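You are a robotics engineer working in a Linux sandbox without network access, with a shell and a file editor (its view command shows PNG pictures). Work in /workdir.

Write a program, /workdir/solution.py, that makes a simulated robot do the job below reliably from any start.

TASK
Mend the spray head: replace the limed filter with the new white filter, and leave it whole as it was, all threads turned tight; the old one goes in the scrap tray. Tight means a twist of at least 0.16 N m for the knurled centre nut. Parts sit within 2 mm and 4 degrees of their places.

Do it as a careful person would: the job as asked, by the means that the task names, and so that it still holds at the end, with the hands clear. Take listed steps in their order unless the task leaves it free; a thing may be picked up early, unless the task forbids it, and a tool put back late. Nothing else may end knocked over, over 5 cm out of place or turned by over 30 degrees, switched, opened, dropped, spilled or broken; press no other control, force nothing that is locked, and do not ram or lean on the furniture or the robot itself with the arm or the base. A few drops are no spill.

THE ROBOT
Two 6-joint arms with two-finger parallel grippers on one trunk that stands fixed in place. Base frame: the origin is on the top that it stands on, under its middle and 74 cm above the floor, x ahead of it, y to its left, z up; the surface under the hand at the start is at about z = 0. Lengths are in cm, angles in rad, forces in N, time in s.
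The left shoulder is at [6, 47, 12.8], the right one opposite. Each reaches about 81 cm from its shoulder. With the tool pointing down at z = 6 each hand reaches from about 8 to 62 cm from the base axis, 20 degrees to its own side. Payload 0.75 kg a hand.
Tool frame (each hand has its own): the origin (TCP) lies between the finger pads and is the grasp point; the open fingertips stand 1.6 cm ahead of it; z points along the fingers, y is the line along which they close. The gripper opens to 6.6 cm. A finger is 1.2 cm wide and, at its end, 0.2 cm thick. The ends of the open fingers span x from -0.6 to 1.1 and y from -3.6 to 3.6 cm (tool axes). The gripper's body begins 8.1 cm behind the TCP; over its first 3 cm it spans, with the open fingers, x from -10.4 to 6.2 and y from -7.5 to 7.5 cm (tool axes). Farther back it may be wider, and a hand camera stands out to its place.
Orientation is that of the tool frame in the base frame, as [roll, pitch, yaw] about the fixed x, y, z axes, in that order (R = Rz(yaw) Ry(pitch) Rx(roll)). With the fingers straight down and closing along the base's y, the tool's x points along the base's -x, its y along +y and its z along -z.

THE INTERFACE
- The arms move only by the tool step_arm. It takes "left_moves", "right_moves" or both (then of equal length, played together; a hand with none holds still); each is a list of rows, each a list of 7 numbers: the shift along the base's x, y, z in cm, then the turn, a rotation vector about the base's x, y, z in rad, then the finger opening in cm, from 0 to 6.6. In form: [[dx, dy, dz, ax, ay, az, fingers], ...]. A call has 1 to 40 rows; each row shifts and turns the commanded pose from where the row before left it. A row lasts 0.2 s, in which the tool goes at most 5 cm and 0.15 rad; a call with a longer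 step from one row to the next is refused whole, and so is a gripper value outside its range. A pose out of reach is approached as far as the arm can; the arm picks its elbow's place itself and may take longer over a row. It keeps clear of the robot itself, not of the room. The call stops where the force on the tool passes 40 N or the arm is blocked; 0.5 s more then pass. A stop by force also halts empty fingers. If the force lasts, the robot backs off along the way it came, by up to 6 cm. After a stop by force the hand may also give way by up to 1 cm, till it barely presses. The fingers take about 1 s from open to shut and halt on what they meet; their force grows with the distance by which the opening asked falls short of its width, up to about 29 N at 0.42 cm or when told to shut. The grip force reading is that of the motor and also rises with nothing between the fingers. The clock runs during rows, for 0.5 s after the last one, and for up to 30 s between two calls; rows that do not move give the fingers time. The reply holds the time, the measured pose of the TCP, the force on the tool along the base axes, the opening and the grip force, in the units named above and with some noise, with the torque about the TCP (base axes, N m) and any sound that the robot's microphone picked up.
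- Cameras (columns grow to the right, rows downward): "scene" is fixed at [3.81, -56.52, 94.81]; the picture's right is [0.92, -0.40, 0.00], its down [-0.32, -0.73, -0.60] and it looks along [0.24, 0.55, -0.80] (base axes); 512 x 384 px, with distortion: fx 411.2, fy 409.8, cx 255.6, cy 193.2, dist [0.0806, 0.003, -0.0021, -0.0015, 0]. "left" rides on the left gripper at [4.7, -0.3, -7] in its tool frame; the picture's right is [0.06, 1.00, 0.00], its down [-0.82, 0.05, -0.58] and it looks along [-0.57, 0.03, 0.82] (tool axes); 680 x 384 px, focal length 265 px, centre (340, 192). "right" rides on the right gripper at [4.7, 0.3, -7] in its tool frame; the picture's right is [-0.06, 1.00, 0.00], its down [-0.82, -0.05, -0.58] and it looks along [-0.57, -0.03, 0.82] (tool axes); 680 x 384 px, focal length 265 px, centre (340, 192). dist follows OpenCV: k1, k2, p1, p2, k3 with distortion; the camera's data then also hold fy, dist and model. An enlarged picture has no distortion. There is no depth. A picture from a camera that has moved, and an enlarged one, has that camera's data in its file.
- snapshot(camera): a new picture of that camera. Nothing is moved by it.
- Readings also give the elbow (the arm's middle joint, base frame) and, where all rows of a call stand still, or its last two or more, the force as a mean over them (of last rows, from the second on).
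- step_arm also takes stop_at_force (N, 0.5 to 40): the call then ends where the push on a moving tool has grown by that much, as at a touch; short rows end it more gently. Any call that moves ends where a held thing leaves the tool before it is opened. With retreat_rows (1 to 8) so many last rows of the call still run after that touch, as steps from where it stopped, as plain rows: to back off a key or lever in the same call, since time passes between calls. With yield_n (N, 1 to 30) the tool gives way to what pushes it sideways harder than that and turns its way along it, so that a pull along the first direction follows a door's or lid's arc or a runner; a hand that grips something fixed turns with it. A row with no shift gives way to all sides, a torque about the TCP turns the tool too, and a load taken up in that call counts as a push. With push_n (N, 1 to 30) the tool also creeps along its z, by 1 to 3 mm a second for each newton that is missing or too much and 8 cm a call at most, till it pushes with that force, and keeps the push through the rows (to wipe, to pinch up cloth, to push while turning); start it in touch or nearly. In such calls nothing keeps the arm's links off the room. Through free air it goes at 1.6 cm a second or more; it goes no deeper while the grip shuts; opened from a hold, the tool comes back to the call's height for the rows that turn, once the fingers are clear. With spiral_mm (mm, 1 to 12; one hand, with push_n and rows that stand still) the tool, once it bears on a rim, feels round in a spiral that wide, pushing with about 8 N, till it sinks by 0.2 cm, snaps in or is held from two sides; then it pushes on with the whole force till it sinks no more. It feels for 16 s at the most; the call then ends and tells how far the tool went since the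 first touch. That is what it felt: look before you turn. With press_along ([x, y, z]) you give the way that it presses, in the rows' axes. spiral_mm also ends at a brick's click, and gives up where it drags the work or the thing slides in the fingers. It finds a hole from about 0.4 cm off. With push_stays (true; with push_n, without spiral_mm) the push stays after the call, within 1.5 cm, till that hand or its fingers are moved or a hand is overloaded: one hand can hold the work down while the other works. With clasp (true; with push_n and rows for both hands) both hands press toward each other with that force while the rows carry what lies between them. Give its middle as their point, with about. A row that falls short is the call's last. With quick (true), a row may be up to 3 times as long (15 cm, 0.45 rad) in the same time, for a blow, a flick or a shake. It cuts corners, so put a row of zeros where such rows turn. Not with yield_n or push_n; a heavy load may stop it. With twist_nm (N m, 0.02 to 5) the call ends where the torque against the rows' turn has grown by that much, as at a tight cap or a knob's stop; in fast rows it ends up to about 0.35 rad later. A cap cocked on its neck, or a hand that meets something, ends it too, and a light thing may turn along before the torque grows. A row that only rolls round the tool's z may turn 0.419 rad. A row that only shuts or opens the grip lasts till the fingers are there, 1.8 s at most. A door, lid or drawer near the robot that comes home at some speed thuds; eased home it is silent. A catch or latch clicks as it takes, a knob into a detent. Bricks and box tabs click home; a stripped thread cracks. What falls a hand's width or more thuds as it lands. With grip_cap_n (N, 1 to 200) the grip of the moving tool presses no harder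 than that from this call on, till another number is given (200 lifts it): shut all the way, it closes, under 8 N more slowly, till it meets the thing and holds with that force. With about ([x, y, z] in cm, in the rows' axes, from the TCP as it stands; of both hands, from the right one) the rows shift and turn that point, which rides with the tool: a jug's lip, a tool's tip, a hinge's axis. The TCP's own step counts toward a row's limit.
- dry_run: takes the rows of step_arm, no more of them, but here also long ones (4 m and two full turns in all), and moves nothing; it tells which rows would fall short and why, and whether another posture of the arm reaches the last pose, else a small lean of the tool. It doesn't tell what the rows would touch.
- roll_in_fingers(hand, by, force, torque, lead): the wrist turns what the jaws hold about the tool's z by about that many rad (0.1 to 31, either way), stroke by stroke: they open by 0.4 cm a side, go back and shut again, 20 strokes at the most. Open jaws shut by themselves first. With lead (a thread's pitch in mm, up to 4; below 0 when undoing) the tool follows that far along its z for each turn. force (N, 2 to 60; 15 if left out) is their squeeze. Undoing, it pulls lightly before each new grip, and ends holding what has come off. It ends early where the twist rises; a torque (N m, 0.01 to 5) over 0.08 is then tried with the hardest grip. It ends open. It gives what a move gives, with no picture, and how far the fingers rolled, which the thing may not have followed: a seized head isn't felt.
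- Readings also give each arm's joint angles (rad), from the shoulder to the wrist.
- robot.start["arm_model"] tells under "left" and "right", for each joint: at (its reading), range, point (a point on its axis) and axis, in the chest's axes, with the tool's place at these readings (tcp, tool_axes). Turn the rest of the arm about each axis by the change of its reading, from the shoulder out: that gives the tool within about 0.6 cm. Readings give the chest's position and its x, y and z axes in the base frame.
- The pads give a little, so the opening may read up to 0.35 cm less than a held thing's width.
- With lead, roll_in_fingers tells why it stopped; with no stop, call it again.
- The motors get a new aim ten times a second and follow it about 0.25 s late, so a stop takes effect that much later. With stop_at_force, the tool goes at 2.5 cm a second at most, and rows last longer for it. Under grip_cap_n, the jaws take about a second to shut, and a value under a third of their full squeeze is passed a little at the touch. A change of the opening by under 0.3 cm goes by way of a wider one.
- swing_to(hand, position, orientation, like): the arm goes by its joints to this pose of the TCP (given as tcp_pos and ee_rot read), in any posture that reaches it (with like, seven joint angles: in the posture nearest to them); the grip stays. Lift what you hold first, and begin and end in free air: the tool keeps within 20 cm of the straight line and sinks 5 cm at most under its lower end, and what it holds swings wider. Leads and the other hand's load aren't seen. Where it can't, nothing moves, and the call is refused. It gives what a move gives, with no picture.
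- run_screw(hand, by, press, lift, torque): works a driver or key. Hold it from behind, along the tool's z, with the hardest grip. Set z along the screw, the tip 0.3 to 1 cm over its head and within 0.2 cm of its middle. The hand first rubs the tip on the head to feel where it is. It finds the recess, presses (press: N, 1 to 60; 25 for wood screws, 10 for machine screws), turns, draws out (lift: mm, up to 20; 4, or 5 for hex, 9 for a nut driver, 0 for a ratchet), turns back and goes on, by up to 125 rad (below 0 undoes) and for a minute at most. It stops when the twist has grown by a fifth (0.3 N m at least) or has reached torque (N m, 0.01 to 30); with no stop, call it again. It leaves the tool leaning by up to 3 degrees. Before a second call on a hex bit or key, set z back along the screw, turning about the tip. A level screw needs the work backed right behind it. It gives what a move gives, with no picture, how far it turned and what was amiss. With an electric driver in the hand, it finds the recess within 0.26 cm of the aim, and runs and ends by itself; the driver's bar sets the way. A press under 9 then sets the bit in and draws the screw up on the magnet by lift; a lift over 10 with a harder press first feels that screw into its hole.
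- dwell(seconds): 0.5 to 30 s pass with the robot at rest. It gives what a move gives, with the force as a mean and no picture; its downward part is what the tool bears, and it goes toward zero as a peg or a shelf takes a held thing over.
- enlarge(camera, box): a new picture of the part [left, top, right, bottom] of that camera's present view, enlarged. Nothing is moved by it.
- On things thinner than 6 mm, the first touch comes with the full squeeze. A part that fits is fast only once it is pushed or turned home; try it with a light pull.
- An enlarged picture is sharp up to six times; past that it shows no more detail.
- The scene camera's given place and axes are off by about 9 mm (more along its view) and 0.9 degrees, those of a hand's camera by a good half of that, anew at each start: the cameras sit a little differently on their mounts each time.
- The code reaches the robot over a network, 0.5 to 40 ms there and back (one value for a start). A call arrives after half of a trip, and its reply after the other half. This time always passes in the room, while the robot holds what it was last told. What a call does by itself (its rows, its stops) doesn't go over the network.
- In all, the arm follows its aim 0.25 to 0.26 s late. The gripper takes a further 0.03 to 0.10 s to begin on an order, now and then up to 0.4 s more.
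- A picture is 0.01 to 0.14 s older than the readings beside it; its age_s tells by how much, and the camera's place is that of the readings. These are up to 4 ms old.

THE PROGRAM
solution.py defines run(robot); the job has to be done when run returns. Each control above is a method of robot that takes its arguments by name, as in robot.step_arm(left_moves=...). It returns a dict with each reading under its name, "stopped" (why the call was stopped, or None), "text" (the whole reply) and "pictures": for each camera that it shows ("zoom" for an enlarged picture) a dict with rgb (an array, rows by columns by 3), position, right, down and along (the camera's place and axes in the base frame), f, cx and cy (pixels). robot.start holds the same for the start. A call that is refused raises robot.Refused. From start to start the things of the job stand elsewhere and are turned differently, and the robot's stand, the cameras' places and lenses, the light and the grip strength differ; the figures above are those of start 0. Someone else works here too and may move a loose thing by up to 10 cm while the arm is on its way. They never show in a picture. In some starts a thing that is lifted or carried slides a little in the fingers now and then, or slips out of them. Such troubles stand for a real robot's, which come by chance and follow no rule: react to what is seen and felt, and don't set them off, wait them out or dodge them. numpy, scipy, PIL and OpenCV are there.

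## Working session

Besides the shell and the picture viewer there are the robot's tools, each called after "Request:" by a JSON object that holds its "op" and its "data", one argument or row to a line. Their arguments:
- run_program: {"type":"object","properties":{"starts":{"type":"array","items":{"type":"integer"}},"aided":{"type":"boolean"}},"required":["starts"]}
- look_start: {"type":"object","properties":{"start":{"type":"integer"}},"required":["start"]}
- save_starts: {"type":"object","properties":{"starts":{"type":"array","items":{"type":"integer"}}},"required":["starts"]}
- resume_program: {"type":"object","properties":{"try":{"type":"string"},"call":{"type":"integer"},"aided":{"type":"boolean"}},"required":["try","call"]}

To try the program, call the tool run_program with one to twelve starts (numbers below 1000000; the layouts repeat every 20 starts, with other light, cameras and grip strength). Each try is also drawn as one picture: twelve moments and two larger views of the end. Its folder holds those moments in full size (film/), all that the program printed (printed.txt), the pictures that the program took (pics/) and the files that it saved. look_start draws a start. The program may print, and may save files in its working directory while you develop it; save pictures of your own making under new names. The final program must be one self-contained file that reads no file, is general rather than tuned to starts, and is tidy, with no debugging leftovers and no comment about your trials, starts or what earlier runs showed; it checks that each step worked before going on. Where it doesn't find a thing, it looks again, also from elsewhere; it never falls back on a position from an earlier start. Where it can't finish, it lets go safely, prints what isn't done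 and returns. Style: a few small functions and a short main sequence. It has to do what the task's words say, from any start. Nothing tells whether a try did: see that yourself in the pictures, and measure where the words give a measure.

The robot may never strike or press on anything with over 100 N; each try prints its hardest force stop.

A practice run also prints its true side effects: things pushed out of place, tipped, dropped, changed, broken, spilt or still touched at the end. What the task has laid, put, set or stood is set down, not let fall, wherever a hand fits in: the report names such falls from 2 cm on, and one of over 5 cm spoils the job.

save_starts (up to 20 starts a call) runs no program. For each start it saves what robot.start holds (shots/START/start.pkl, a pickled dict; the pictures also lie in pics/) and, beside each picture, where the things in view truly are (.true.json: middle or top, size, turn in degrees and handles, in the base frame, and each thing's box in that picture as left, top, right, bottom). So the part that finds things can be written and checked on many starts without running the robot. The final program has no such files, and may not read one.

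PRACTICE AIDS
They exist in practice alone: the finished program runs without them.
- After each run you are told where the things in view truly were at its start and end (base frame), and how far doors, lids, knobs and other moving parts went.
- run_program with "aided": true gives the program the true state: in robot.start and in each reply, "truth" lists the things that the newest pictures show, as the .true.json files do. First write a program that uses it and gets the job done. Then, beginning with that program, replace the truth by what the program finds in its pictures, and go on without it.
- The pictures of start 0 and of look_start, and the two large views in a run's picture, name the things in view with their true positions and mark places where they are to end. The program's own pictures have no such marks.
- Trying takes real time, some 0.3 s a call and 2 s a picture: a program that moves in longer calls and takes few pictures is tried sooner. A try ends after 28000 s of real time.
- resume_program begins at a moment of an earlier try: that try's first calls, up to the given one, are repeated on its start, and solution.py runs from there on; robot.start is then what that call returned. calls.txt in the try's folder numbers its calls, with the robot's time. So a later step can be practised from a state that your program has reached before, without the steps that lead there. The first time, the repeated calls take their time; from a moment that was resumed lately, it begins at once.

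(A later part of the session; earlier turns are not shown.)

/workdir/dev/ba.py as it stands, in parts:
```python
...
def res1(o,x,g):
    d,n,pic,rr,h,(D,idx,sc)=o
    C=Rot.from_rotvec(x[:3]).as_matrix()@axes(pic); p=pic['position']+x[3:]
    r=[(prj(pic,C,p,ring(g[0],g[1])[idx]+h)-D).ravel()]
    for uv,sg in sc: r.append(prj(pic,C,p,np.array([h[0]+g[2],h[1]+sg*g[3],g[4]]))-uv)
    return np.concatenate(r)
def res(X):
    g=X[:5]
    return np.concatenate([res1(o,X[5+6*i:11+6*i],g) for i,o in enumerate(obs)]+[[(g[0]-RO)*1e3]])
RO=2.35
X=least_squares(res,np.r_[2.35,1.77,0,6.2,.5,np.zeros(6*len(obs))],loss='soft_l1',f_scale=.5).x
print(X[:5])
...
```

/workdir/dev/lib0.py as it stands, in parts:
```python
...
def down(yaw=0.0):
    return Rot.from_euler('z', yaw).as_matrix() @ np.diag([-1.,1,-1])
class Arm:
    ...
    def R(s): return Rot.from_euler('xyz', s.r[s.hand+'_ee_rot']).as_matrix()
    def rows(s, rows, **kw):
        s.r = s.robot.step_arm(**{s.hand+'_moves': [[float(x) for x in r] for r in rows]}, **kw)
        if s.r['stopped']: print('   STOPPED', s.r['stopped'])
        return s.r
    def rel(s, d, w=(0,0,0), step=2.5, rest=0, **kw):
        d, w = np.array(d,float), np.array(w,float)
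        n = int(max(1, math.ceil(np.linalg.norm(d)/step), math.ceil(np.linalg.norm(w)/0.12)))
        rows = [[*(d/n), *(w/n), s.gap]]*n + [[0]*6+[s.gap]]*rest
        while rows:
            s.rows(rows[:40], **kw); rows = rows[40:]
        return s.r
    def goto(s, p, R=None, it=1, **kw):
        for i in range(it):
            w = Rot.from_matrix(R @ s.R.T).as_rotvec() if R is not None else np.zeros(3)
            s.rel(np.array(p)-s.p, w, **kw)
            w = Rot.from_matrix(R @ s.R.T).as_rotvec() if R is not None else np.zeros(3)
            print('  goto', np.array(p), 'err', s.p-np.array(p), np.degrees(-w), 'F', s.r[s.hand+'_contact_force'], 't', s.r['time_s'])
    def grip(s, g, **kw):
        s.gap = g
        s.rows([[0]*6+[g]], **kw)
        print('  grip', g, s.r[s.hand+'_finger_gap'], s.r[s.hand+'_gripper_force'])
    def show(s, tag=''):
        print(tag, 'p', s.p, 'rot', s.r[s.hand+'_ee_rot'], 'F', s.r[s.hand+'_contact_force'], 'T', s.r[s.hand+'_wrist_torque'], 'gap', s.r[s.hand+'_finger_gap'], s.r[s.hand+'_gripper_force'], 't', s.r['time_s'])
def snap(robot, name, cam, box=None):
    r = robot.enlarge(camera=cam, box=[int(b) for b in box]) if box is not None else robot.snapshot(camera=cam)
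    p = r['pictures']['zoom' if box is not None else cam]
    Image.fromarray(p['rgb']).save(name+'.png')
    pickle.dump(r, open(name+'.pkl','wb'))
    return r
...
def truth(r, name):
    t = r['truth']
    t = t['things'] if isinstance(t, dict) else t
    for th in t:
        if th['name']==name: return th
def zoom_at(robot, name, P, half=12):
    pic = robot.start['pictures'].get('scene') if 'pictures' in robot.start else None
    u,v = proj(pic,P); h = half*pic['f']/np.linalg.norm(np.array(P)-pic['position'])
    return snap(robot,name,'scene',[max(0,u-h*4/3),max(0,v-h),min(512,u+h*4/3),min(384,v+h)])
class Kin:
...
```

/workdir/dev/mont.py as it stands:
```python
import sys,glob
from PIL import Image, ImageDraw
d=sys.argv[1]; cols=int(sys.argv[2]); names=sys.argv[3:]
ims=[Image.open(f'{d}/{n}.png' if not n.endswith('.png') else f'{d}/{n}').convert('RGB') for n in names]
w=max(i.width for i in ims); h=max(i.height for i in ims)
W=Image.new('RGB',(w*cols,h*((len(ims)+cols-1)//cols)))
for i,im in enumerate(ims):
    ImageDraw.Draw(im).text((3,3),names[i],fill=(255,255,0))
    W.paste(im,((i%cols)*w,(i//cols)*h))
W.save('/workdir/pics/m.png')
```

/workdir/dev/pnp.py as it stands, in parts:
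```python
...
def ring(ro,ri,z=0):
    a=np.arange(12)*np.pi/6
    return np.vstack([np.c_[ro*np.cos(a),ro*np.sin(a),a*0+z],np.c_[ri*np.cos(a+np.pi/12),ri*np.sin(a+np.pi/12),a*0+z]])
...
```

```bash
cd /workdir/dev; python3 - <<'E'
s=open('ba.py').read()
s=s.replace("ring(g[0],g[1])[idx]+h","ring(g[0],g[1])[idx]@Rot.from_euler('z',g[5]).as_matrix().T+h").replace("X[:5]","X[:6]").replace("X[5+6*i:11+6*i]","X[6+6*i:12+6*i]").replace("np.r_[2.35,1.77,0,6.2,.5,","np.r_[2.35,1.77,0,6.2,.5,0,")
s=s.replace("[[(g[0]-RO)*1e3]]","[[(g[0]-RO)*1e3]]+[X[6:]*.01]")
open('ba.py','w').write(s)
E
python3 ba.py
```

```text
[ 2.35   1.801 -0.029  6.186  0.803  0.071]
16 0 20 2 rms 0.14 tcp [30.64 14.08 19.36] rot base [-0.19  0.13  5.03] tool [ 0.15  0.1  -5.03] dtcp [-0.39 -0.53  0.07] tool [ 0.39 -0.53 -0.07]
16 1 22 2 rms 0.28 tcp [30.53 14.22 23.89] rot base [-0.15  0.14  5.08] tool [ 0.14  0.13 -5.08] dtcp [-0.38 -0.54  0.05] tool [ 0.38 -0.54 -0.05]
16 2 23 2 rms 0.18 tcp [30.63 14.08 29.93] rot base [-0.18  0.14  5.06] tool [ 0.16  0.12 -5.06] dtcp [-0.39 -0.52  0.05] tool [ 0.39 -0.52 -0.05]
16 3 20 2 rms 0.11 tcp [30.66 14.08 18.15] rot base [-0.09  0.    5.04] tool [ 0.15  0.1  -5.04] dtcp [-0.4  -0.52  0.07] tool [ 0.4  -0.52 -0.08]
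16 4 20 0 rms 0.15 tcp [30.72 14.1  18.16] rot base [-0.22 -0.05  5.11] tool [ 0.09  0.22 -5.11] dtcp [-0.   -0.66  0.03] tool [ 0.47 -0.46 -0.05]
16 5 15 0 rms 0.17 tcp [30.68 14.16 18.38] rot base [-0.18 -0.13  5.07] tool [-0.02  0.2  -5.07] dtcp [ 0.38 -0.45  0.  ] tool [ 0.45 -0.38 -0.02]
16 6 20 2 rms 0.12 tcp [30.79 13.99 18.27] rot base [-0.11  0.04  5.05] tool [ 0.15  0.1  -5.05] dtcp [-0.38 -0.53  0.06] tool [ 0.38 -0.53 -0.06]
16 7 19 1 rms 0.11 tcp [30.74 13.97 18.29] rot base [0.01 0.15 5.03] tool [ 0.17  0.06 -5.03] dtcp [-0.56 -0.16  0.06] tool [ 0.28 -0.51 -0.05]
16 8 20 0 rms 0.20 tcp [30.66 14.17 18.51] rot base [ 0.21 -0.16  5.03] tool [-0.11  0.07 -5.03] dtcp [-0.46  0.23  0.05] tool [ 0.23 -0.46 -0.03]
16 9 21 0 rms 0.22 tcp [30.61 14.17 18.77] rot base [ 0.   -0.07  5.04] tool [-0.1  -0.12 -5.04] dtcp [-0.15  0.43  0.03] tool [ 0.26 -0.37 -0.02]
16 10 20 2 rms 0.12 tcp [30.82 14.12 18.07] rot base [-0.14  0.03  5.05] tool [ 0.19  0.08 -5.05] dtcp [-0.4  -0.54  0.04] tool [ 0.4  -0.54 -0.04]
16 11 21 2 rms 0.66 tcp [30.6  14.25 18.82] rot base [-0.16 -0.61  5.  ] tool [ 0.14  0.11 -5.03] dtcp [-0.4  -0.52 -0.  ] tool [ 0.4  -0.52 -0.07]
16 12 20 2 rms 0.12 tcp [30.74 13.99 17.91] rot base [-0.11  0.76  5.02] tool [ 0.16  0.1  -5.08] dtcp [-0.4  -0.51  0.14] tool [ 0.4  -0.52 -0.07]
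16 13 21 2 rms 0.78 tcp [30.5  14.23 18.89] rot base [0.6  0.09 5.02] tool [ 0.14  0.08 -5.06] dtcp [-0.4  -0.53  0.11] tool [ 0.41 -0.53 -0.04]
16 14 20 2 rms 0.19 tcp [30.72 13.96 18.01] rot base [-0.86  0.03  5.03] tool [ 0.17  0.11 -5.1 ] dtcp [-0.41 -0.54  0.  ] tool [ 0.4  -0.54 -0.06]
16 15 16 2 rms 0.15 tcp [22.83 13.96 18.32] rot base [-0.14  0.16  5.1 ] tool [ 0.15  0.22 -5.09] dtcp [-0.37 -0.54  0.06] tool [ 0.37 -0.54 -0.07]
16 16 17 0 rms 0.17 tcp [16.97 14.15 18.37] rot base [-0.22  0.04  5.1 ] tool [ 0.23  0.13 -5.1 ] dtcp [-0.41 -0.54  0.09] tool [ 0.41 -0.54 -0.1 ]
16 19 16 1 rms 0.12 tcp [22.89  6.34 19.02] rot base [-0.21  0.09  5.14] tool [ 0.14  0.15 -5.14] dtcp [-0.24 -0.61  0.03] tool [ 0.41 -0.51 -0.03]
16 22 19 0 rms 0.19 tcp [18.6  28.42 18.61] rot base [ 0.1  -0.02  5.19] tool [ 0.03  0.02 -5.19] dtcp [-0.54 -0.29  0.08] tool [ 0.22 -0.58 -0.07]
16 23 20 2 rms 0.11 tcp [30.57 14.3  18.91] rot base [-0.17  0.13  5.11] tool [ 0.16  0.12 -5.11] dtcp [-0.4  -0.54  0.07] tool [ 0.4  -0.54 -0.07]
t0 0 21 2 rms 0.26 tcp [30.39 19.3  18.97] rot base [ 0.74 -0.9  -0.99] tool [-0.74 -0.9   0.99] dtcp [0.29 0.1  0.14] tool [-0.29  0.1  -0.14]
t0 1 24 2 rms 1.01 tcp [30.55 19.09 23.91] rot base [ 0.78 -0.93 -0.8 ] tool [-0.78 -0.94  0.8 ] dtcp [0.31 0.08 0.17] tool [-0.31  0.08 -0.17]
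t0 2 24 2 rms 0.96 tcp [30.54 19.06 29.97] rot base [ 0.74 -0.89 -0.46] tool [-0.74 -0.89  0.46] dtcp [0.36 0.06 0.12] tool [-0.36  0.07 -0.12]
t0 3 20 2 rms 0.12 tcp [30.63 18.99 18.23] rot base [ 0.75 -0.91 -0.96] tool [-0.76 -0.93  0.93] dtcp [0.33 0.08 0.16] tool [-0.33  0.09 -0.16]
t0 4 21 0 rms 0.18 tcp [30.58 19.07 18.38] rot base [ 1.15 -0.83 -0.89] tool [-0.18 -1.43  0.85] dtcp [0.24 0.12 0.16] tool [-0.26 -0.09 -0.15]
t0 5 20 0 rms 0.18 tcp [30.54 19.07 18.63] rot base [ 0.97 -1.29 -1.02] tool [ 1.32 -0.99  0.96] dtcp [0.07 0.14 0.14] tool [-0.14 -0.07 -0.13]
t0 6 20 2 rms 0.16 tcp [30.68 18.93 18.33] rot base [ 0.76 -0.91 -0.98] tool [-0.76 -0.94  0.96] dtcp [0.32 0.07 0.17] tool [-0.32  0.08 -0.17]
t0 7 22 0 rms 1.34 tcp [30.66 18.9  18.33] rot base [ 0.63 -1.05 -0.97] tool [-1.2  -0.29  0.95] dtcp [ 0.3  -0.01  0.14] tool [-0.22  0.21 -0.14]
t0 8 20 0 rms 0.16 tcp [30.68 18.95 18.34] rot base [ 0.53 -0.92 -0.97] tool [-0.93  0.56  0.96] dtcp [ 0.24 -0.07  0.13] tool [-0.07  0.24 -0.13]
t0 9 21 0 rms 0.18 tcp [30.55 19.07 18.43] rot base [ 0.94 -0.69 -1.01] tool [0.   1.19 0.98] dtcp [ 0.15 -0.13  0.11] tool [-0.02  0.2  -0.12]
t0 10 21 2 rms 0.55 tcp [30.6  19.01 18.23] rot base [ 0.75 -0.9  -1.  ] tool [-0.76 -0.92  0.98] dtcp [0.31 0.07 0.13] tool [-0.31  0.08 -0.13]
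t0 11 20 2 rms 0.13 tcp [30.55 19.24 19.  ] rot base [ 0.72 -0.89 -0.95] tool [-0.72 -1.02  0.81] dtcp [0.32 0.04 0.21] tool [-0.32  0.07 -0.2 ]
t0 12 20 2 rms 0.12 tcp [30.67 18.93 18.16] rot base [ 0.81 -0.97 -0.97] tool [-0.81 -0.85  1.07] dtcp [0.27 0.12 0.09] tool [-0.27  0.1  -0.1 ]
t0 13 22 2 rms 0.59 tcp [30.48 19.13 19.05] rot base [ 0.72 -0.93 -0.93] tool [-0.85 -0.92  0.82] dtcp [0.3  0.09 0.09] tool [-0.29  0.09 -0.13]
t0 14 20 2 rms 0.14 tcp [30.76 18.93 18.15] rot base [ 0.76 -0.95 -1.01] tool [-0.61 -0.97  1.09] dtcp [0.3  0.02 0.22] tool [-0.32  0.03 -0.17]
t0 15 17 1 rms 0.16 tcp [22.88 18.87 18.39] rot base [ 0.51 -1.07 -0.95] tool [-0.51 -1.09  0.93] dtcp [0.36 0.05 0.19] tool [-0.36  0.05 -0.19]
t0 16 17 0 rms 0.15 tcp [16.78 18.89 18.57] rot base [ 0.32 -0.99 -0.96] tool [-0.31 -1.01  0.94] dtcp [0.43 0.01 0.25] tool [-0.43  0.02 -0.24]
t0 18 10 0 rms 0.10 tcp [22.84 34.92 19.01] rot base [ 1.14 -0.67 -1.13] tool [-1.32 -0.04  1.13] dtcp [0.42 0.12 0.2 ] tool [-0.32  0.31 -0.2 ]
t0 19 16 0 rms 0.13 tcp [22.66 11.22 18.98] rot base [ 0.36 -1.14 -0.9 ] tool [ 0.01 -1.19  0.9 ] dtcp [0.32 0.08 0.21] tool [-0.33 -0.02 -0.2 ]
t0 22 19 1 rms 0.31 tcp [18.56 33.06 18.63] rot base [ 0.76 -0.86 -0.87] tool [-1.15 -0.17  0.85] dtcp [0.44 0.   0.17] tool [-0.33  0.29 -0.18]
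t0 23 21 2 rms 0.26 tcp [30.51 19.2  19.02] rot base [ 0.75 -0.93 -1.  ] tool [-0.74 -0.93  1.  ] dtcp [0.31 0.08 0.15] tool [-0.32  0.08 -0.15]
```

```bash
cd /workdir; cat >> dev/lib0.py <<'E'
class Arm2(Arm):
    def __init__(s,robot,hand,r=None):
        super().__init__(robot,hand)
        if r: s.r=r
    def fine(s,p,R,n=4,tol=.05,**kw):
        p=np.array(p,float)
        for i in range(n):
            e=p-s.p; w=Rot.from_matrix(R@s.R.T).as_rotvec()
            if np.abs(e).max()<tol and i: break
            s.rel(e*(1 if i==0 else .9),w*(1 if i==0 else .7),rest=2,**kw)
        print('  fine',p,'err',s.p-p,np.degrees(Rot.from_matrix(s.R@R.T).as_rotvec()).round(2),i,'F',s.r[s.hand+'_contact_force'])
    def slide(s,p,R,step=.7):
        p=np.array(p,float)
        for i in range(30):
            e=p-s.p; w=Rot.from_matrix(R@s.R.T).as_rotvec()
            if abs(e[2])<.08 or (i and e[2]*last<0): break
            z0=s.p[2]; last=e[2]
            e[2]=np.clip(e[2],-step,step); e[:2]*=.8
            s.rel(e,w*.5,step=.4,rest=1)
            print('    slide',s.p,'lat',(s.p-p)[:2],np.degrees(Rot.from_matrix(s.R@R.T).as_rotvec()).round(2),'F',s.r[s.hand+'_contact_force'])
            if abs(s.r[s.hand+'_contact_force'][2])>12: break
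def tr(r):
    for t in r.get('truth',[]):
        if t['name'] not in('leaflet','scrap tray','descaler carton'): print('      T',t['name'],t.get('centre'),t['size'],t['yaw'],t.get('tilt'),t.get('foot_top_z'))
E
cat > dev/e4.py <<'E'
def run(robot):
    L = Arm2(robot,'left')
    h = np.array([30.8+.06,14+.1,0]); R=down(-.6)
    L.goto(h+[0,0,18],R); L.grip(4.0)
    L.slide(h+[0,0,13.7],R)
    snap(robot,'a0','left'); zoom_at(robot,'s0',h+[0,0,13],5)
    L.grip(0); L.show(); 
    snap(robot,'a1','left',[240,80,440,240]); zoom_at(robot,'s1',h+[0,0,13],5)
    for i in range(4):
        L.r=robot.roll_in_fingers(hand='left',by=-12.5,lead=-1.25,force=25,torque=1.0)
        print(L.r['text'].split('\n')[0:1], {k:v for k,v in L.r.items() if not k.startswith(('left_','right_','chest','truth','text','pictures'))}); L.show()
        tr(zoom_at(robot,f's2{i}',h+[0,0,13],5))
        if L.r['left_gripper_force']>5: break
E
cat dev/lib0.py dev/e4.py > solution.py
```

```text
(no output)
```

Request:
{"op": "run_program", "data": {
  "starts": [16],
  "aided": true
}}

```text
start 16: the program ran to its end; ended at 273 s after 22 calls; force stops 0; side effects: none; picture: runs/006_start16/film.png
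truly, at the start (base frame, cm): white filter middle [28.2, -4.9, 1.3], turned 21.0 degrees; chrome shell middle [30.8, 14.0, 9.3], turned -90.0 degrees; spray rose middle [30.8, 14.0, 11.1], turned -90.0 degrees; knurled centre nut middle [30.8, 14.0, 12.5], turned -90.0 degrees; scrap tray top [24.7, -20.1, 0.4], turned -86.0 degrees; scrap tray middle [24.7, -20.1, 1.5], turned -86.0 degrees; leaflet middle [54.2, 17.6, 13.3], turned -74.0 degrees
truly, at the end (base frame, cm): white filter middle [28.2, -4.9, 1.3], turned 21.0 degrees; chrome shell middle [30.8, 14.0, 9.3], turned -90.0 degrees; spray rose middle [30.8, 14.0, 11.1], turned -90.0 degrees; knurled centre nut middle [30.8, 14.0, 13.2], turned 25.0 degrees; scrap tray top [24.7, -20.1, 0.4], turned -86.0 degrees; leaflet middle [54.2, 17.6, 13.3], turned -74.0 degrees; scrap tray middle [24.7, -20.1, 1.5], turned -86.0 degrees
.97 14.16 15.71] lat [0.11 0.06] [ 0.27  0.03 -0.15] F [0.5, -0.6, 3.0]
    slide [30.9  14.13 15.05] lat [0.04 0.03] [ 0.27  0.03 -0.15] F [0.6, 0.0, 3.2]
    slide [30.83 14.16 14.35] lat [-0.03  0.06] [-0.04 -0.11 -0.03] F [1.4, -1.5, 3.4]
    slide [30.84 14.14 13.74] lat [-0.02  0.04] [-0.09 -0.08 -0.09] F [1.0, -0.1, 2.9]
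  grip 0 2.56 33.4
 p [30.82 14.07 13.72] rot [-3.14, 0.004, 2.546] F [-0.5, 0.3, 7.0] T [0.04, 0.2, 0.02] gap 2.56 33.4 t 11.8
['time_s: 77.2'] {'stopped': None, 'time_s': 77.2, 'fingers rolled': -8.552, 'strokes': 4}
 p [30.86 13.96 14.75] rot [3.141, 0.012, -1.487] F [0.3, 0.3, 0.7] T [-0.01, -0.04, 0.01] gap 6.6 0.1 t 77.2
      T white filter [28.2, -4.9, 1.3] [3.3, 3.3, 2.5] 21.0 0 [0.0, 2.5]
      T chrome shell [30.8, 14.0, 9.3] [5.4, 5.4, 3.0] -90.0 0 [7.8, 10.8]
      T spray rose [30.8, 14.0, 11.1] [5.5, 5.5, 1.4] -90.0 0 [10.4, 11.8]
      T knurled centre nut [30.8, 14.0, 12.7] [2.7, 2.7, 1.4] 41.0 0 [12.0, 13.4]
['time_s: 148.0'] {'stopped': None, 'time_s': 148.0, 'fingers rolled': -12.497, 'strokes': 5}
 p [30.83 14.09 14.73] rot [3.138, 0.014, -1.583] F [0.0, 1.0, -0.2] T [-0.05, -0.02, 0.02] gap 6.1 0.1 t 148.0
      T white filter [28.2, -4.9, 1.3] [3.3, 3.3, 2.5] 21.0 0 [0.0, 2.5]
      T chrome shell [30.8, 14.0, 9.3] [5.4, 5.4, 3.0] -90.0 0 [7.8, 10.8]
      T spray rose [30.8, 14.0, 11.1] [5.5, 5.5, 1.4] -90.0 0 [10.4, 11.8]
      T knurled centre nut [30.8, 14.0, 12.9] [2.7, 2.7, 1.4] 36.0 0 [12.2, 13.6]
['time_s: 210.9'] {'stopped': None, 'time_s': 210.9, 'fingers rolled': -12.497, 'strokes': 5}
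 p [30.85 14.09 14.89] rot [3.129, 0.014, -1.684] F [0.0, -0.2, -0.6] T [-0.01, -0.09, -0.03] gap 4.12 0.1 t 210.9
      T white filter [28.2, -4.9, 1.3] [3.3, 3.3, 2.5] 21.0 0 [0.0, 2.5]
      T chrome shell [30.8, 14.0, 9.3] [5.4, 5.4, 3.0] -90.0 0 [7.8, 10.8]
      T spray rose [30.8, 14.0, 11.1] [5.5, 5.5, 1.4] -90.0 0 [10.4, 11.8]
      T knurled centre nut [30.8, 14.0, 13.2] [2.7, 2.7, 1.4] 30.0 0 [12.5, 13.9]
['time_s: 273.3'] {'stopped': None, 'time_s': 273.3, 'fingers rolled': -12.497, 'strokes': 5}
 p [30.87 14.07 15.27] rot [3.128, 0.014, -1.775] F [1.3, -2.3, 1.6] T [0.14, 0.08, -0.02] gap 4.05 0.0 t 273.3
      T white filter [28.2, -4.9, 1.3] [3.3, 3.3, 2.5] 21.0 0 [0.0, 2.5]
      T chrome shell [30.8, 14.0, 9.3] [5.4, 5.4, 3.0] -90.0 0 [7.8, 10.8]
      T spray rose [30.8, 14.0, 11.1] [5.5, 5.5, 1.4] -90.0 0 [10.4, 11.8]
      T knurled centre nut [30.8, 14.0, 13.2] [2.7, 2.7, 1.4] 25.0 0 [12.5, 13.9]
```

```bash
cd /workdir; head -12 runs/006_start16/printed.txt; cat runs/006_start16/calls.txt; python3 dev/mont.py runs/006_start16 3 a0 a1 s0 s1 s20 s23
```

```text
  goto [30.86 14.1  18.  ] err [-0.12  0.08  0.69] [-0.822  0.073  0.479] F [-0.1, -1.1, 1.9] t 1.6
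  grip 4.0 4.01 0.1
    slide [30.83 14.05 17.77] lat [-0.03 -0.05] [-0.38  0.12 -0.03] F [0.8, -0.6, 2.4]
    slide [30.78 14.11 17.14] lat [-0.08  0.01] [-0.38  0.12 -0.03] F [-0.1, -0.5, 2.8]
    slide [30.83 14.11 16.41] lat [-0.03  0.01] [-0.36  0.04 -0.03] F [0.9, -0.9, 2.9]
    slide [30.97 14.16 15.71] lat [0.11 0.06] [ 0.27  0.03 -0.15] F [0.5, -0.6, 3.0]
    slide [30.9  14.13 15.05] lat [0.04 0.03] [ 0.27  0.03 -0.15] F [0.6, 0.0, 3.2]
    slide [30.83 14.16 14.35] lat [-0.03  0.06] [-0.04 -0.11 -0.03] F [1.4, -1.5, 3.4]
    slide [30.84 14.14 13.74] lat [-0.02  0.04] [-0.09 -0.08 -0.09] F [1.0, -0.1, 2.9]
  grip 0 2.56 33.4
 p [30.82 14.07 13.72] rot [-3.14, 0.004, 2.546] F [-0.5, 0.3, 7.0] T [0.04, 0.2, 0.02] gap 2.56 33.4 t 11.8
['time_s: 77.2'] {'stopped': None, 'time_s': 77.2, 'fingers rolled': -8.552, 'strokes': 4}
1 1.6 s step_arm
2 2.7 s step_arm
3 3.8 s step_arm
4 4.9 s step_arm
5 6.0 s step_arm
6 7.1 s step_arm
7 8.2 s step_arm
8 9.3 s step_arm
9 10.4 s step_arm
10 10.4 s snapshot
11 10.7 s enlarge
12 11.8 s step_arm
13 11.8 s enlarge
14 12.0 s enlarge
15 77.2 s roll_in_fingers
16 77.2 s enlarge
17 148.0 s roll_in_fingers
18 148.0 s enlarge
19 210.9 s roll_in_fingers
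20 210.9 s enlarge
21 273.3 s roll_in_fingers
22 273.3 s enlarge
```

View /workdir/pics/m.png

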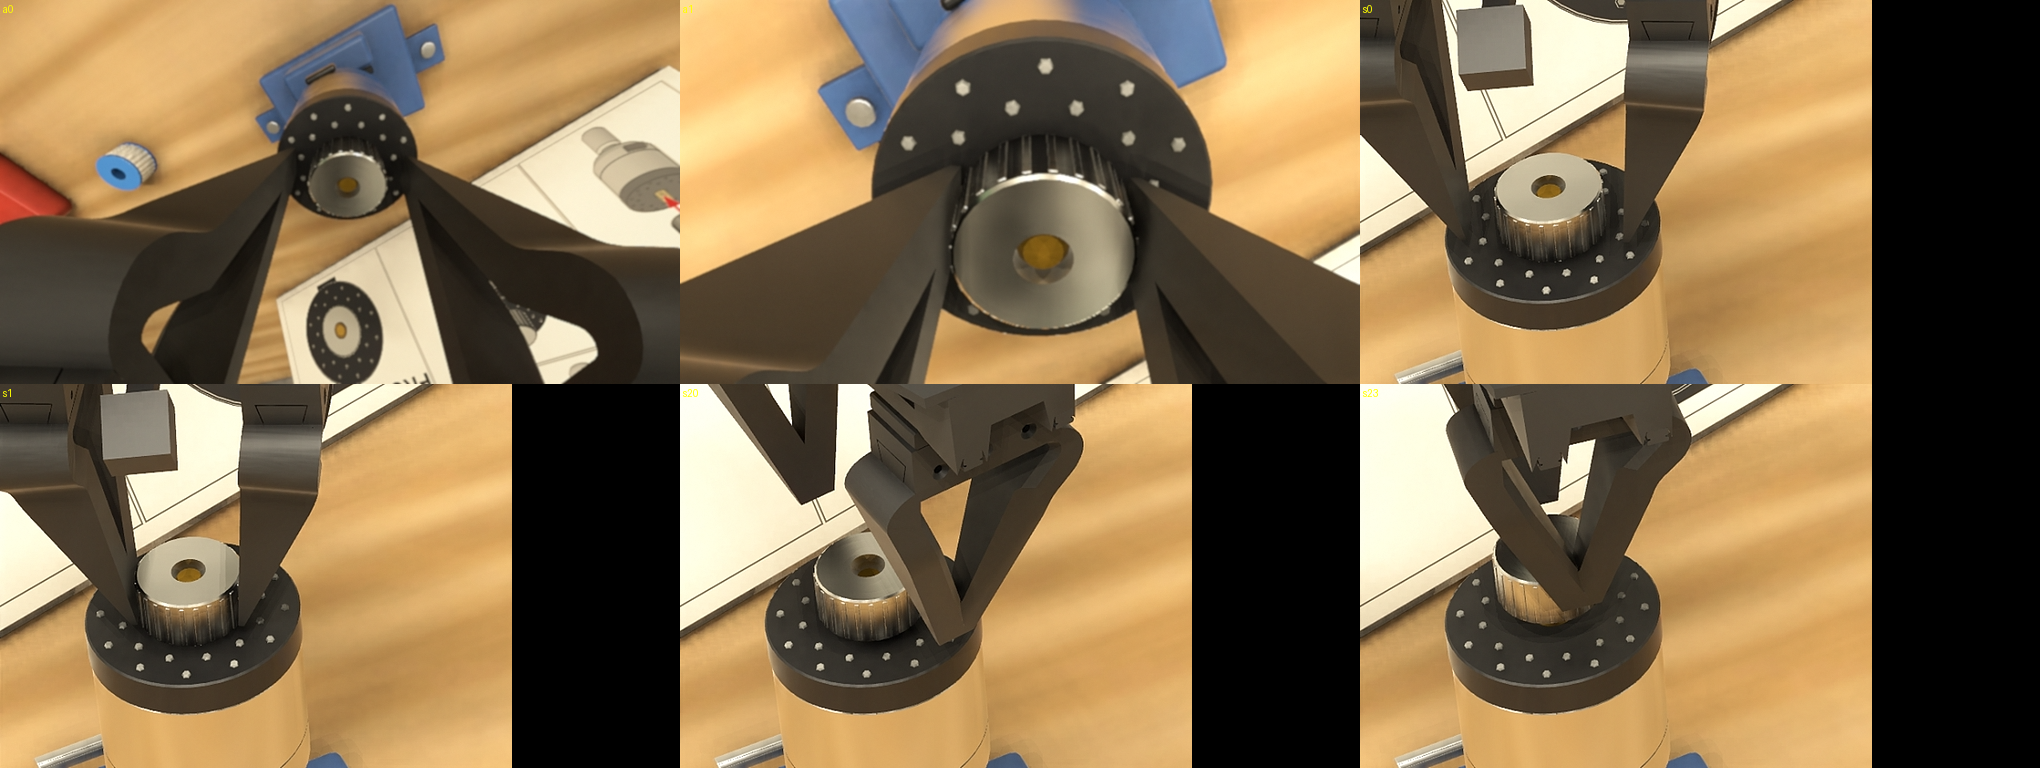

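```bash
cd /workdir; cat > dev/e5.py <<'E'
import time
def run(robot):
    L = Arm2(robot,'left')
    h = np.array([30.8+.06,14+.1,0]); R=down(-.6)
    L.goto(h+[0,0,18],R); L.grip(4.0)
    def spin(a,dz=0,**kw):
        n=int(math.ceil(abs(a)/.4)); ax=L.R[:,2]*0+[0,0,-1]
        L.rows([[0,0,dz/n,*(ax*a/n),L.gap]]*n,**kw)
    key="left joints allow a turn about the tool's z of"
    print(L.r[key], L.r['left_joint angles'])
    spin(L.r[key][0]-.15); print(L.r[key], L.r['left_joint angles']); L.show()
    Rs=L.R; yaw=np.arctan2(-Rs[1,0],-Rs[0,0]); R=down(yaw)
    L.slide(h+[0,0,13.7],R)
    for i in range(16):
        t0=time.time()
        L.grip(0); L.show('shut')
        spin(-5.6,.11); L.show('turned'); z0=L.p[2]
        if i>=5:
            L.rel([0,0,2.0],step=.7,rest=1); L.show('pulled')
            if L.p[2]-z0>.5:
                tr(zoom_at(robot,f'free',h+[0,0,13],5)); break
            L.rel([0,0,-2.0],step=.7,rest=1); L.show('eased')
        L.grip(3.6)
        spin(5.6); L.show('back')
        L.fine(h+[0,0,13.7+.11*(i+1)],R,n=2)
        r=zoom_at(robot,f's2{i}',h+[0,0,13],5); print(i,truth(r,'knurled centre nut'),time.time()-t0)
    L.rel([0,0,2]); snap(robot,'a0','left'); tr(zoom_at(robot,f'free2',h+[0,0,13],5))
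E
cat dev/lib0.py dev/e5.py > solution.py
```

```text
(no output)
```

Request:
{"op": "run_program", "data": {
  "starts": [16],
  "aided": true
}}

```text
start 16: the program ran to its end; ended at 73 s after 51 calls; force stops 0; side effects: none; picture: runs/007_start16/film.png
truly, at the start (base frame, cm): white filter middle [28.2, -4.9, 1.3], turned 21.0 degrees; chrome shell middle [30.8, 14.0, 9.3], turned -90.0 degrees; spray rose middle [30.8, 14.0, 11.1], turned -90.0 degrees; knurled centre nut middle [30.8, 14.0, 12.5], turned -90.0 degrees; scrap tray top [24.7, -20.1, 0.4], turned -86.0 degrees; scrap tray middle [24.7, -20.1, 1.5], turned -86.0 degrees; leaflet middle [54.2, 17.6, 13.3], turned -74.0 degrees
truly, at the end (base frame, cm): white filter middle [28.2, -4.9, 1.3], turned 21.0 degrees; chrome shell middle [30.8, 14.0, 9.3], turned -103.0 degrees; spray rose middle [30.8, 14.1, 11.1], turned -138.0 degrees; knurled centre nut middle [30.8, 14.0, 13.1], turned 6.0 degrees; scrap tray top [24.7, -20.1, 0.4], turned -86.0 degrees; leaflet middle [54.2, 17.6, 13.3], turned -74.0 degrees; scrap tray middle [24.7, -20.1, 1.5], turned -86.0 degrees
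', 'centre': [30.8, 14.0, 12.8], 'size': [2.7, 2.7, 1.4], 'yaw': 149.0, 'tilt': 0, 'foot_top_z': [12.1, 13.5]} 11.321386337280273
  grip 0 2.59 33.1
shut p [30.79 14.1  14.06] rot [-3.142, -0.002, -0.612] F [4.0, -5.0, 0.2] T [-0.01, -0.12, 0.0] gap 2.59 33.1 t 44.9
turned p [30.89 14.01 14.3 ] rot [3.107, -0.011, -1.312] F [4.9, -7.2, 2.1] T [0.06, 0.2, -0.01] gap 2.6 33.5 t 48.2
  grip 3.6 3.58 0.1
back p [30.74 14.22 14.14] rot [3.141, -0.001, -0.609] F [4.2, -6.0, 1.4] T [0.12, 0.05, 0.0] gap 3.58 0.0 t 52.4
  fine [30.86 14.1  14.14] err [0.01 0.19 0.09] [-0.08 -0.15 -0.06] 1 F [-1.5, 2.7, -2.5]
3 {'name': 'knurled centre nut', 'centre': [30.8, 14.0, 12.9], 'size': [2.7, 2.7, 1.4], 'yaw': 96.0, 'tilt': 0, 'foot_top_z': [12.2, 13.6]} 10.943835973739624
  grip 0 2.55 32.9
shut p [30.73 14.15 14.29] rot [3.138, -0.004, -0.611] F [-2.8, 1.1, -1.9] T [-0.11, -0.14, 0.0] gap 2.55 32.9 t 55.7
turned p [30.84 14.15 14.45] rot [3.112, 0.011, -1.299] F [1.0, -0.7, 2.8] T [0.14, 0.22, -0.04] gap 2.55 33.0 t 59.0
  grip 3.6 3.57 0.1
back p [31.02 13.85 14.27] rot [-3.138, 0.0, -0.599] F [4.3, -5.9, 0.8] T [0.14, 0.06, -0.05] gap 3.57 0.1 t 63.2
  fine [30.86 14.1  14.25] err [-0.03 -0.03 -0.01] [-0.17  0.12 -0.29] 1 F [4.4, -5.3, 0.5]
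4 {'name': 'knurled centre nut', 'centre': [30.8, 14.0, 13.0], 'size': [2.7, 2.7, 1.4], 'yaw': 58.0, 'tilt': 0, 'foot_top_z': [12.3, 13.7]} 10.806856155395508
  grip 0 2.58 32.9
shut p [30.83 14.08 14.24] rot [3.136, 0.0, -0.615] F [3.6, -7.0, -0.4] T [0.2, 0.05, -0.01] gap 2.58 32.9 t 66.5
turned p [30.91 14.02 14.43] rot [3.109, -0.009, -1.306] F [5.7, -7.2, 1.8] T [0.03, 0.19, -0.04] gap 2.59 33.1 t 69.8
   STOPPED stopped in row 4 (left hand): the held thing left the tool; the commanded pose is now the measured one
pulled p [30.96 14.31 15.87] rot [3.11, 0.011, -1.29] F [-1.4, 0.4, -0.1] T [-0.03, 0.0, 0.05] gap 0.0 25.7 t 71.6
      T white filter [28.2, -4.9, 1.3] [3.3, 3.3, 2.5] 21.0 0 [0.0, 2.5]
      T chrome shell [30.8, 14.0, 9.3] [5.4, 5.4, 3.0] -103.0 0 [7.8, 10.8]
      T spray rose [30.8, 14.1, 11.1] [5.5, 5.5, 1.4] -138.0 0 [10.4, 11.8]
      T knurled centre nut [30.8, 14.0, 13.1] [2.7, 2.7, 1.4] 6.0 0 [12.4, 13.8]
      T white filter [28.2, -4.9, 1.3] [3.3, 3.3, 2.5] 21.0 0 [0.0, 2.5]
      T chrome shell [30.8, 14.0, 9.3] [5.4, 5.4, 3.0] -103.0 0 [7.8, 10.8]
      T spray rose [30.8, 14.1, 11.1] [5.5, 5.5, 1.4] -138.0 0 [10.4, 11.8]
      T knurled centre nut [30.8, 14.0, 13.1] [2.7, 2.7, 1.4] 6.0 0 [12.4, 13.8]
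```

```bash
cd /workdir; cut -c1-200 runs/007_start16/printed.txt | grep -v "  grip"; tail -5 runs/007_start16/calls.txt
```

```text
  goto [30.86 14.1  18.  ] err [-0.08  0.11  0.68] [-0.727  0.008  0.594] F [-0.1, -1.1, 1.9] t 1.6
[3.316, -2.618] [0.922, 0.178, 0.0, 1.489, 0.009, 1.47, 0.326]
[0.175, -5.76] [0.927, 0.195, 0.0, 1.473, -0.005, 1.501, -2.824]
 p [30.68 14.31 18.14] rot [-3.128, 0.026, -0.608] F [-0.9, 1.7, 0.2] T [0.12, 0.12, 0.0] gap 4.01 0.0 t 4.8
    slide [30.86 14.03 17.76] lat [ 0.   -0.07] [ 0.79  0.07 -0.69] F [1.5, -1.4, 1.9]
    slide [30.81 14.04 17.01] lat [-0.05 -0.06] [ 0.54  0.11 -0.69] F [0.9, -0.9, 3.0]
    slide [30.88 14.03 16.18] lat [ 0.02 -0.07] [ 0.26 -0.18 -0.34] F [1.3, -2.0, 2.3]
    slide [30.81 14.15 15.49] lat [-0.05  0.05] [ 0.23 -0.02 -0.17] F [0.0, -0.9, 2.2]
    slide [30.87 14.12 15.08] lat [0.01 0.02] [-0.02 -0.19 -0.17] F [1.1, -1.5, 3.4]
    slide [30.89 14.19 14.39] lat [0.03 0.09] [ 0.01 -0.15 -0.06] F [0.3, 0.6, 2.4]
    slide [30.95 14.11 13.72] lat [0.09 0.01] [-0.09 -0.29 -0.06] F [1.0, -1.1, 2.4]
shut p [30.91 14.04 13.65] rot [3.136, -0.002, -0.609] F [-1.8, 0.3, 6.1] T [0.08, -0.01, 0.03] gap 2.59 32.8 t 13.5
turned p [30.88 14.02 13.73] rot [3.131, 0.002, -1.304] F [2.7, -2.6, 10.9] T [0.07, 0.12, 0.0] gap 2.59 33.3 t 16.8
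back p [31.11 14.06 13.43] rot [3.14, 0.001, -0.592] F [-0.4, -0.4, 4.8] T [-0.03, -0.18, 0.03] gap 3.59 0.0 t 21.0
  fine [30.86 14.1  13.81] err [-0.07  0.03 -0.39] [ 0.4   0.42 -0.29] 1 F [2.5, -1.8, 0.0]
0 {'name': 'knurled centre nut', 'centre': [30.8, 14.0, 12.6], 'size': [2.7, 2.7, 1.4], 'yaw': -130.0, 'tilt': 0, 'foot_top_z': [11.9, 13.3]} 14.375118970870972
shut p [30.67 14.15 13.44] rot [-3.14, 0.016, -0.615] F [3.2, -3.1, -0.2] T [-0.13, 0.05, -0.02] gap 2.53 33.3 t 24.3
turned p [30.8 14.2 13.6] rot [3.127, 0.016, -1.311] F [5.5, -5.2, 2.9] T [0.06, 0.19, -0.03] gap 2.52 33.2 t 27.6
back p [30.55 14.06 13.48] rot [-3.136, 0.019, -0.607] F [4.2, -5.0, 0.2] T [0.07, 0.06, 0.0] gap 3.66 0.1 t 31.8
  fine [30.86 14.1  13.92] err [-0.01  0.02 -0.16] [ 0.02  0.19 -0.34] 1 F [3.4, -5.0, 0.9]
1 {'name': 'knurled centre nut', 'centre': [30.8, 14.0, 12.7], 'size': [2.7, 2.7, 1.4], 'yaw': -175.0, 'tilt': 0, 'foot_top_z': [12.0, 13.4]} 14.000388622283936
shut p [30.85 14.08 13.83] rot [3.139, -0.003, -0.616] F [4.6, -6.7, 0.2] T [0.34, 0.16, -0.04] gap 2.58 32.8 t 35.1
turned p [30.89 14.02 14.05] rot [3.112, -0.002, -1.313] F [2.7, -4.1, 1.6] T [0.18, 0.14, -0.02] gap 2.54 32.8 t 38.4
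back p [30.92 13.98 13.96] rot [-3.138, -0.002, -0.604] F [3.7, -6.1, 1.3] T [0.15, 0.07, -0.02] gap 3.65 0.0 t 42.6
  fine [30.86 14.1  14.03] err [-0.02  0.    0.02] [-0.06 -0.24 -0.23] 1 F [3.7, -5.8, 0.6]
2 {'name': 'knurled centre nut', 'centre': [30.8, 14.0, 12.8], 'size': [2.7, 2.7, 1.4], 'yaw': 149.0, 'tilt': 0, 'foot_top_z': [12.1, 13.5]} 11.321386337280273
shut p [30.79 14.1  14.06] rot [-3.142, -0.002, -0.612] F [4.0, -5.0, 0.2] T [-0.01, -0.12, 0.0] gap 2.59 33.1 t 44.9
turned p [30.89 14.01 14.3 ] rot [3.107, -0.011, -1.312] F [4.9, -7.2, 2.1] T [0.06, 0.2, -0.01] gap 2.6 33.5 t 48.2
back p [30.74 14.22 14.14] rot [3.141, -0.001, -0.609] F [4.2, -6.0, 1.4] T [0.12, 0.05, 0.0] gap 3.58 0.0 t 52.4
  fine [30.86 14.1  14.14] err [0.01 0.19 0.09] [-0.08 -0.15 -0.06] 1 F [-1.5, 2.7, -2.5]
3 {'name': 'knurled centre nut', 'centre': [30.8, 14.0, 12.9], 'size': [2.7, 2.7, 1.4], 'yaw': 96.0, 'tilt': 0, 'foot_top_z': [12.2, 13.6]} 10.943835973739624
shut p [30.73 14.15 14.29] rot [3.138, -0.004, -0.611] F [-2.8, 1.1, -1.9] T [-0.11, -0.14, 0.0] gap 2.55 32.9 t 55.7
turned p [30.84 14.15 14.45] rot [3.112, 0.011, -1.299] F [1.0, -0.7, 2.8] T [0.14, 0.22, -0.04] gap 2.55 33.0 t 59.0
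back p [31.02 13.85 14.27] rot [-3.138, 0.0, -0.599] F [4.3, -5.9, 0.8] T [0.14, 0.06, -0.05] gap 3.57 0.1 t 63.2
  fine [30.86 14.1  14.25] err [-0.03 -0.03 -0.01] [-0.17  0.12 -0.29] 1 F [4.4, -5.3, 0.5]
4 {'name': 'knurled centre nut', 'centre': [30.8, 14.0, 13.0], 'size': [2.7, 2.7, 1.4], 'yaw': 58.0, 'tilt': 0, 'foot_top_z': [12.3, 13.7]} 10.806856155395508
shut p [30.83 14.08 14.24] rot [3.136, 0.0, -0.615] F [3.6, -7.0, -0.4] T [0.2, 0.05, -0.01] gap 2.58 32.9 t 66.5
turned p [30.91 14.02 14.43] rot [3.109, -0.009, -1.306] F [5.7, -7.2, 1.8] T [0.03, 0.19, -0.04] gap 2.59 33.1 t 69.8
   STOPPED stopped in row 4 (left hand): the held thing left the tool; the commanded pose is now the measured one
pulled p [30.96 14.31 15.87] rot [3.11, 0.011, -1.29] F [-1.4, 0.4, -0.1] T [-0.03, 0.0, 0.05] gap 0.0 25.7 t 71.6
      T white filter [28.2, -4.9, 1.3] [3.3, 3.3, 2.5] 21.0 0 [0.0, 2.5]
      T chrome shell [30.8, 14.0, 9.3] [5.4, 5.4, 3.0] -103.0 0 [7.8, 10.8]
      T spray rose [30.8, 14.1, 11.1] [5.5, 5.5, 1.4] -138.0 0 [10.4, 11.8]
      T knurled centre nut [30.8, 14.0, 13.1] [2.7, 2.7, 1.4] 6.0 0 [12.4, 13.8]
      T white filter [28.2, -4.9, 1.3] [3.3, 3.3, 2.5] 21.0 0 [0.0, 2.5]
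      T chrome shell [30.8, 14.0, 9.3] [5.4, 5.4, 3.0] -103.0 0 [7.8, 10.8]
      T spray rose [30.8, 14.1, 11.1] [5.5, 5.5, 1.4] -138.0 0 [10.4, 11.8]
      T knurled centre nut [30.8, 14.0, 13.1] [2.7, 2.7, 1.4] 6.0 0 [12.4, 13.8]
47 71.6 s step_arm
48 71.6 s enlarge
49 72.5 s step_arm
50 72.5 s snapshot
51 72.7 s enlarge
```

```bash
cd /workdir; cat >> dev/lib0.py <<'E'
def rv(R): return Rot.from_matrix(R).as_rotvec()
class Arm3(Arm2):
    def __init__(s,robot,hand):
        super().__init__(robot,hand); s.cp=s.p.copy(); s.cR=s.R.copy(); s.K=Kin(robot.start0 if hasattr(robot,'start0') else robot.start,hand) if 'arm_model' in robot.start else None
    def rows(s,rows,**kw):
        super().rows(rows,**kw)
        for r in rows:
            s.cp=s.cp+r[:3]; s.cR=Rot.from_rotvec(r[3:6]).as_matrix()@s.cR
        if s.r['stopped']: s.cp=s.p.copy(); s.cR=s.R.copy()
        return s.r
    def spin(s,a,dz=0,rate=.41,**kw):
        n=int(math.ceil(abs(a)/rate)); ax=s.cR[:,2]
        return s.rows([[0,0,dz/n,*(ax*a/n),s.gap]]*n,**kw)
    @property
    def room(s):
        q=s.r[s.hand+'_joint angles'][6]; sg=1 if s.hand=='left' else -1
        return (q+2.94, q-2.94) if sg>0 else (2.94-q,-2.94-q)
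    def show(s,tag=''):
        print(tag,'p',s.p,'cmd-p',s.cp-s.p,'tilt',np.degrees(s.R[:2,2]).round(2),'cmd-R',np.degrees(rv(s.cR@s.R.T)).round(2),'F', s.r[s.hand+'_contact_force'], 'T', s.r[s.hand+'_wrist_torque'], 'gap', s.r[s.hand+'_finger_gap'], s.r[s.hand+'_gripper_force'], 't', s.r['time_s'])
    def yawR(s): return down(np.arctan2(-s.R[1,0],-s.R[0,0]))
E
cat > dev/e6.py <<'E'
def run(robot):
    L = Arm3(robot,'left')
    h = np.array([30.8+.06,14+.1,0]); R=down(-.6)
    L.goto(h+[0,0,17],R); L.grip(4.0)
    L.slide(h+[0,0,13.8],R); L.show('there')
    L.grip(0); L.show('shut')
    for i in range(12):
        L.rel([0,0,.3],rest=1); L.show('pull')
        if L.r['stopped']: break
    L.grip(4); L.rel([0,0,1.5]); L.slide(h+[0,0,14.0],R); L.show('there'); L.grip(0); L.show('shut')
    for i in range(7):
        L.rel([0,0,-.3],rest=1); L.show('push')
    snap(robot,'a1','left',[240,80,440,240]); zoom_at(robot,'s1',h+[0,0,13],5)
    L.rel([0,0,2.1]); L.show()
    for i in range(8):
        L.rel([.2,0,0],rest=1); L.show('x')
E
cat dev/lib0.py dev/e6.py > solution.py
```

```text
(no output)
```

Request:
{"op": "run_program", "data": {
  "starts": [16],
  "aided": true
}}

```text
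start 16: the program crashed; ended at 0 s after 0 calls; force stops 0; side effects: none; picture: runs/008_start16/film.png
truly, at the start (base frame, cm): white filter middle [28.2, -4.9, 1.3], turned 21.0 degrees; chrome shell middle [30.8, 14.0, 9.3], turned -90.0 degrees; spray rose middle [30.8, 14.0, 11.1], turned -90.0 degrees; knurled centre nut middle [30.8, 14.0, 12.5], turned -90.0 degrees; scrap tray top [24.7, -20.1, 0.4], turned -86.0 degrees; scrap tray middle [24.7, -20.1, 1.5], turned -86.0 degrees; leaflet middle [54.2, 17.6, 13.3], turned -74.0 degrees
truly, at the end (base frame, cm): white filter middle [28.2, -4.9, 1.3], turned 21.0 degrees; chrome shell middle [30.8, 14.0, 9.3], turned -90.0 degrees; spray rose middle [30.8, 14.0, 11.1], turned -90.0 degrees; knurled centre nut middle [30.8, 14.0, 12.5], turned -90.0 degrees; scrap tray top [24.7, -20.1, 0.4], turned -86.0 degrees; scrap tray middle [24.7, -20.1, 1.5], turned -86.0 degrees; leaflet middle [54.2, 17.6, 13.3], turned -74.0 degrees
Traceback (most recent call last):
  File "solution.py", line 127, in run
    L = Arm3(robot,'left')
  File "solution.py", line 109, in __init__
    super().__init__(robot,hand); s.cp=s.p.copy(); s.cR=s.R.copy(); s.K=Kin(robot.start0 if hasattr(robot,'start0') else robot.start,hand) if 'arm_model' in robot.start else None
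                                                                        ~~~^^^^^^^^^^^^^^^^^^^^^^^^^^^^^^^^^^^^^^^^^^^^^^^^^^^^^^^^^^^^^^^
  File "solution.py", line 61, in __init__
    m=start['arm_model'][hand]; s.m=m
      ~~~~~^^^^^^^^^^^^^
TypeError: 'function' object is not subscriptable
```

```bash
cd /workdir; cut -c1-220 runs/008_start16/printed.txt | grep -v "  grip\|slide"
```

```text
Traceback (most recent call last):
  File "solution.py", line 127, in run
    L = Arm3(robot,'left')
  File "solution.py", line 109, in __init__
    super().__init__(robot,hand); s.cp=s.p.copy(); s.cR=s.R.copy(); s.K=Kin(robot.start0 if hasattr(robot,'start0') else robot.start,hand) if 'arm_model' in robot.start else None
                                                                        ~~~^^^^^^^^^^^^^^^^^^^^^^^^^^^^^^^^^^^^^^^^^^^^^^^^^^^^^^^^^^^^^^^
  File "solution.py", line 61, in __init__
    m=start['arm_model'][hand]; s.m=m
      ~~~~~^^^^^^^^^^^^^
TypeError: 'function' object is not subscriptable
```

```bash
cd /workdir; sed -i "s/robot.start0 if hasattr(robot,'start0') else robot.start/robot.start/" dev/lib0.py; cat dev/lib0.py dev/e6.py > solution.py
```

```text
(no output)
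```

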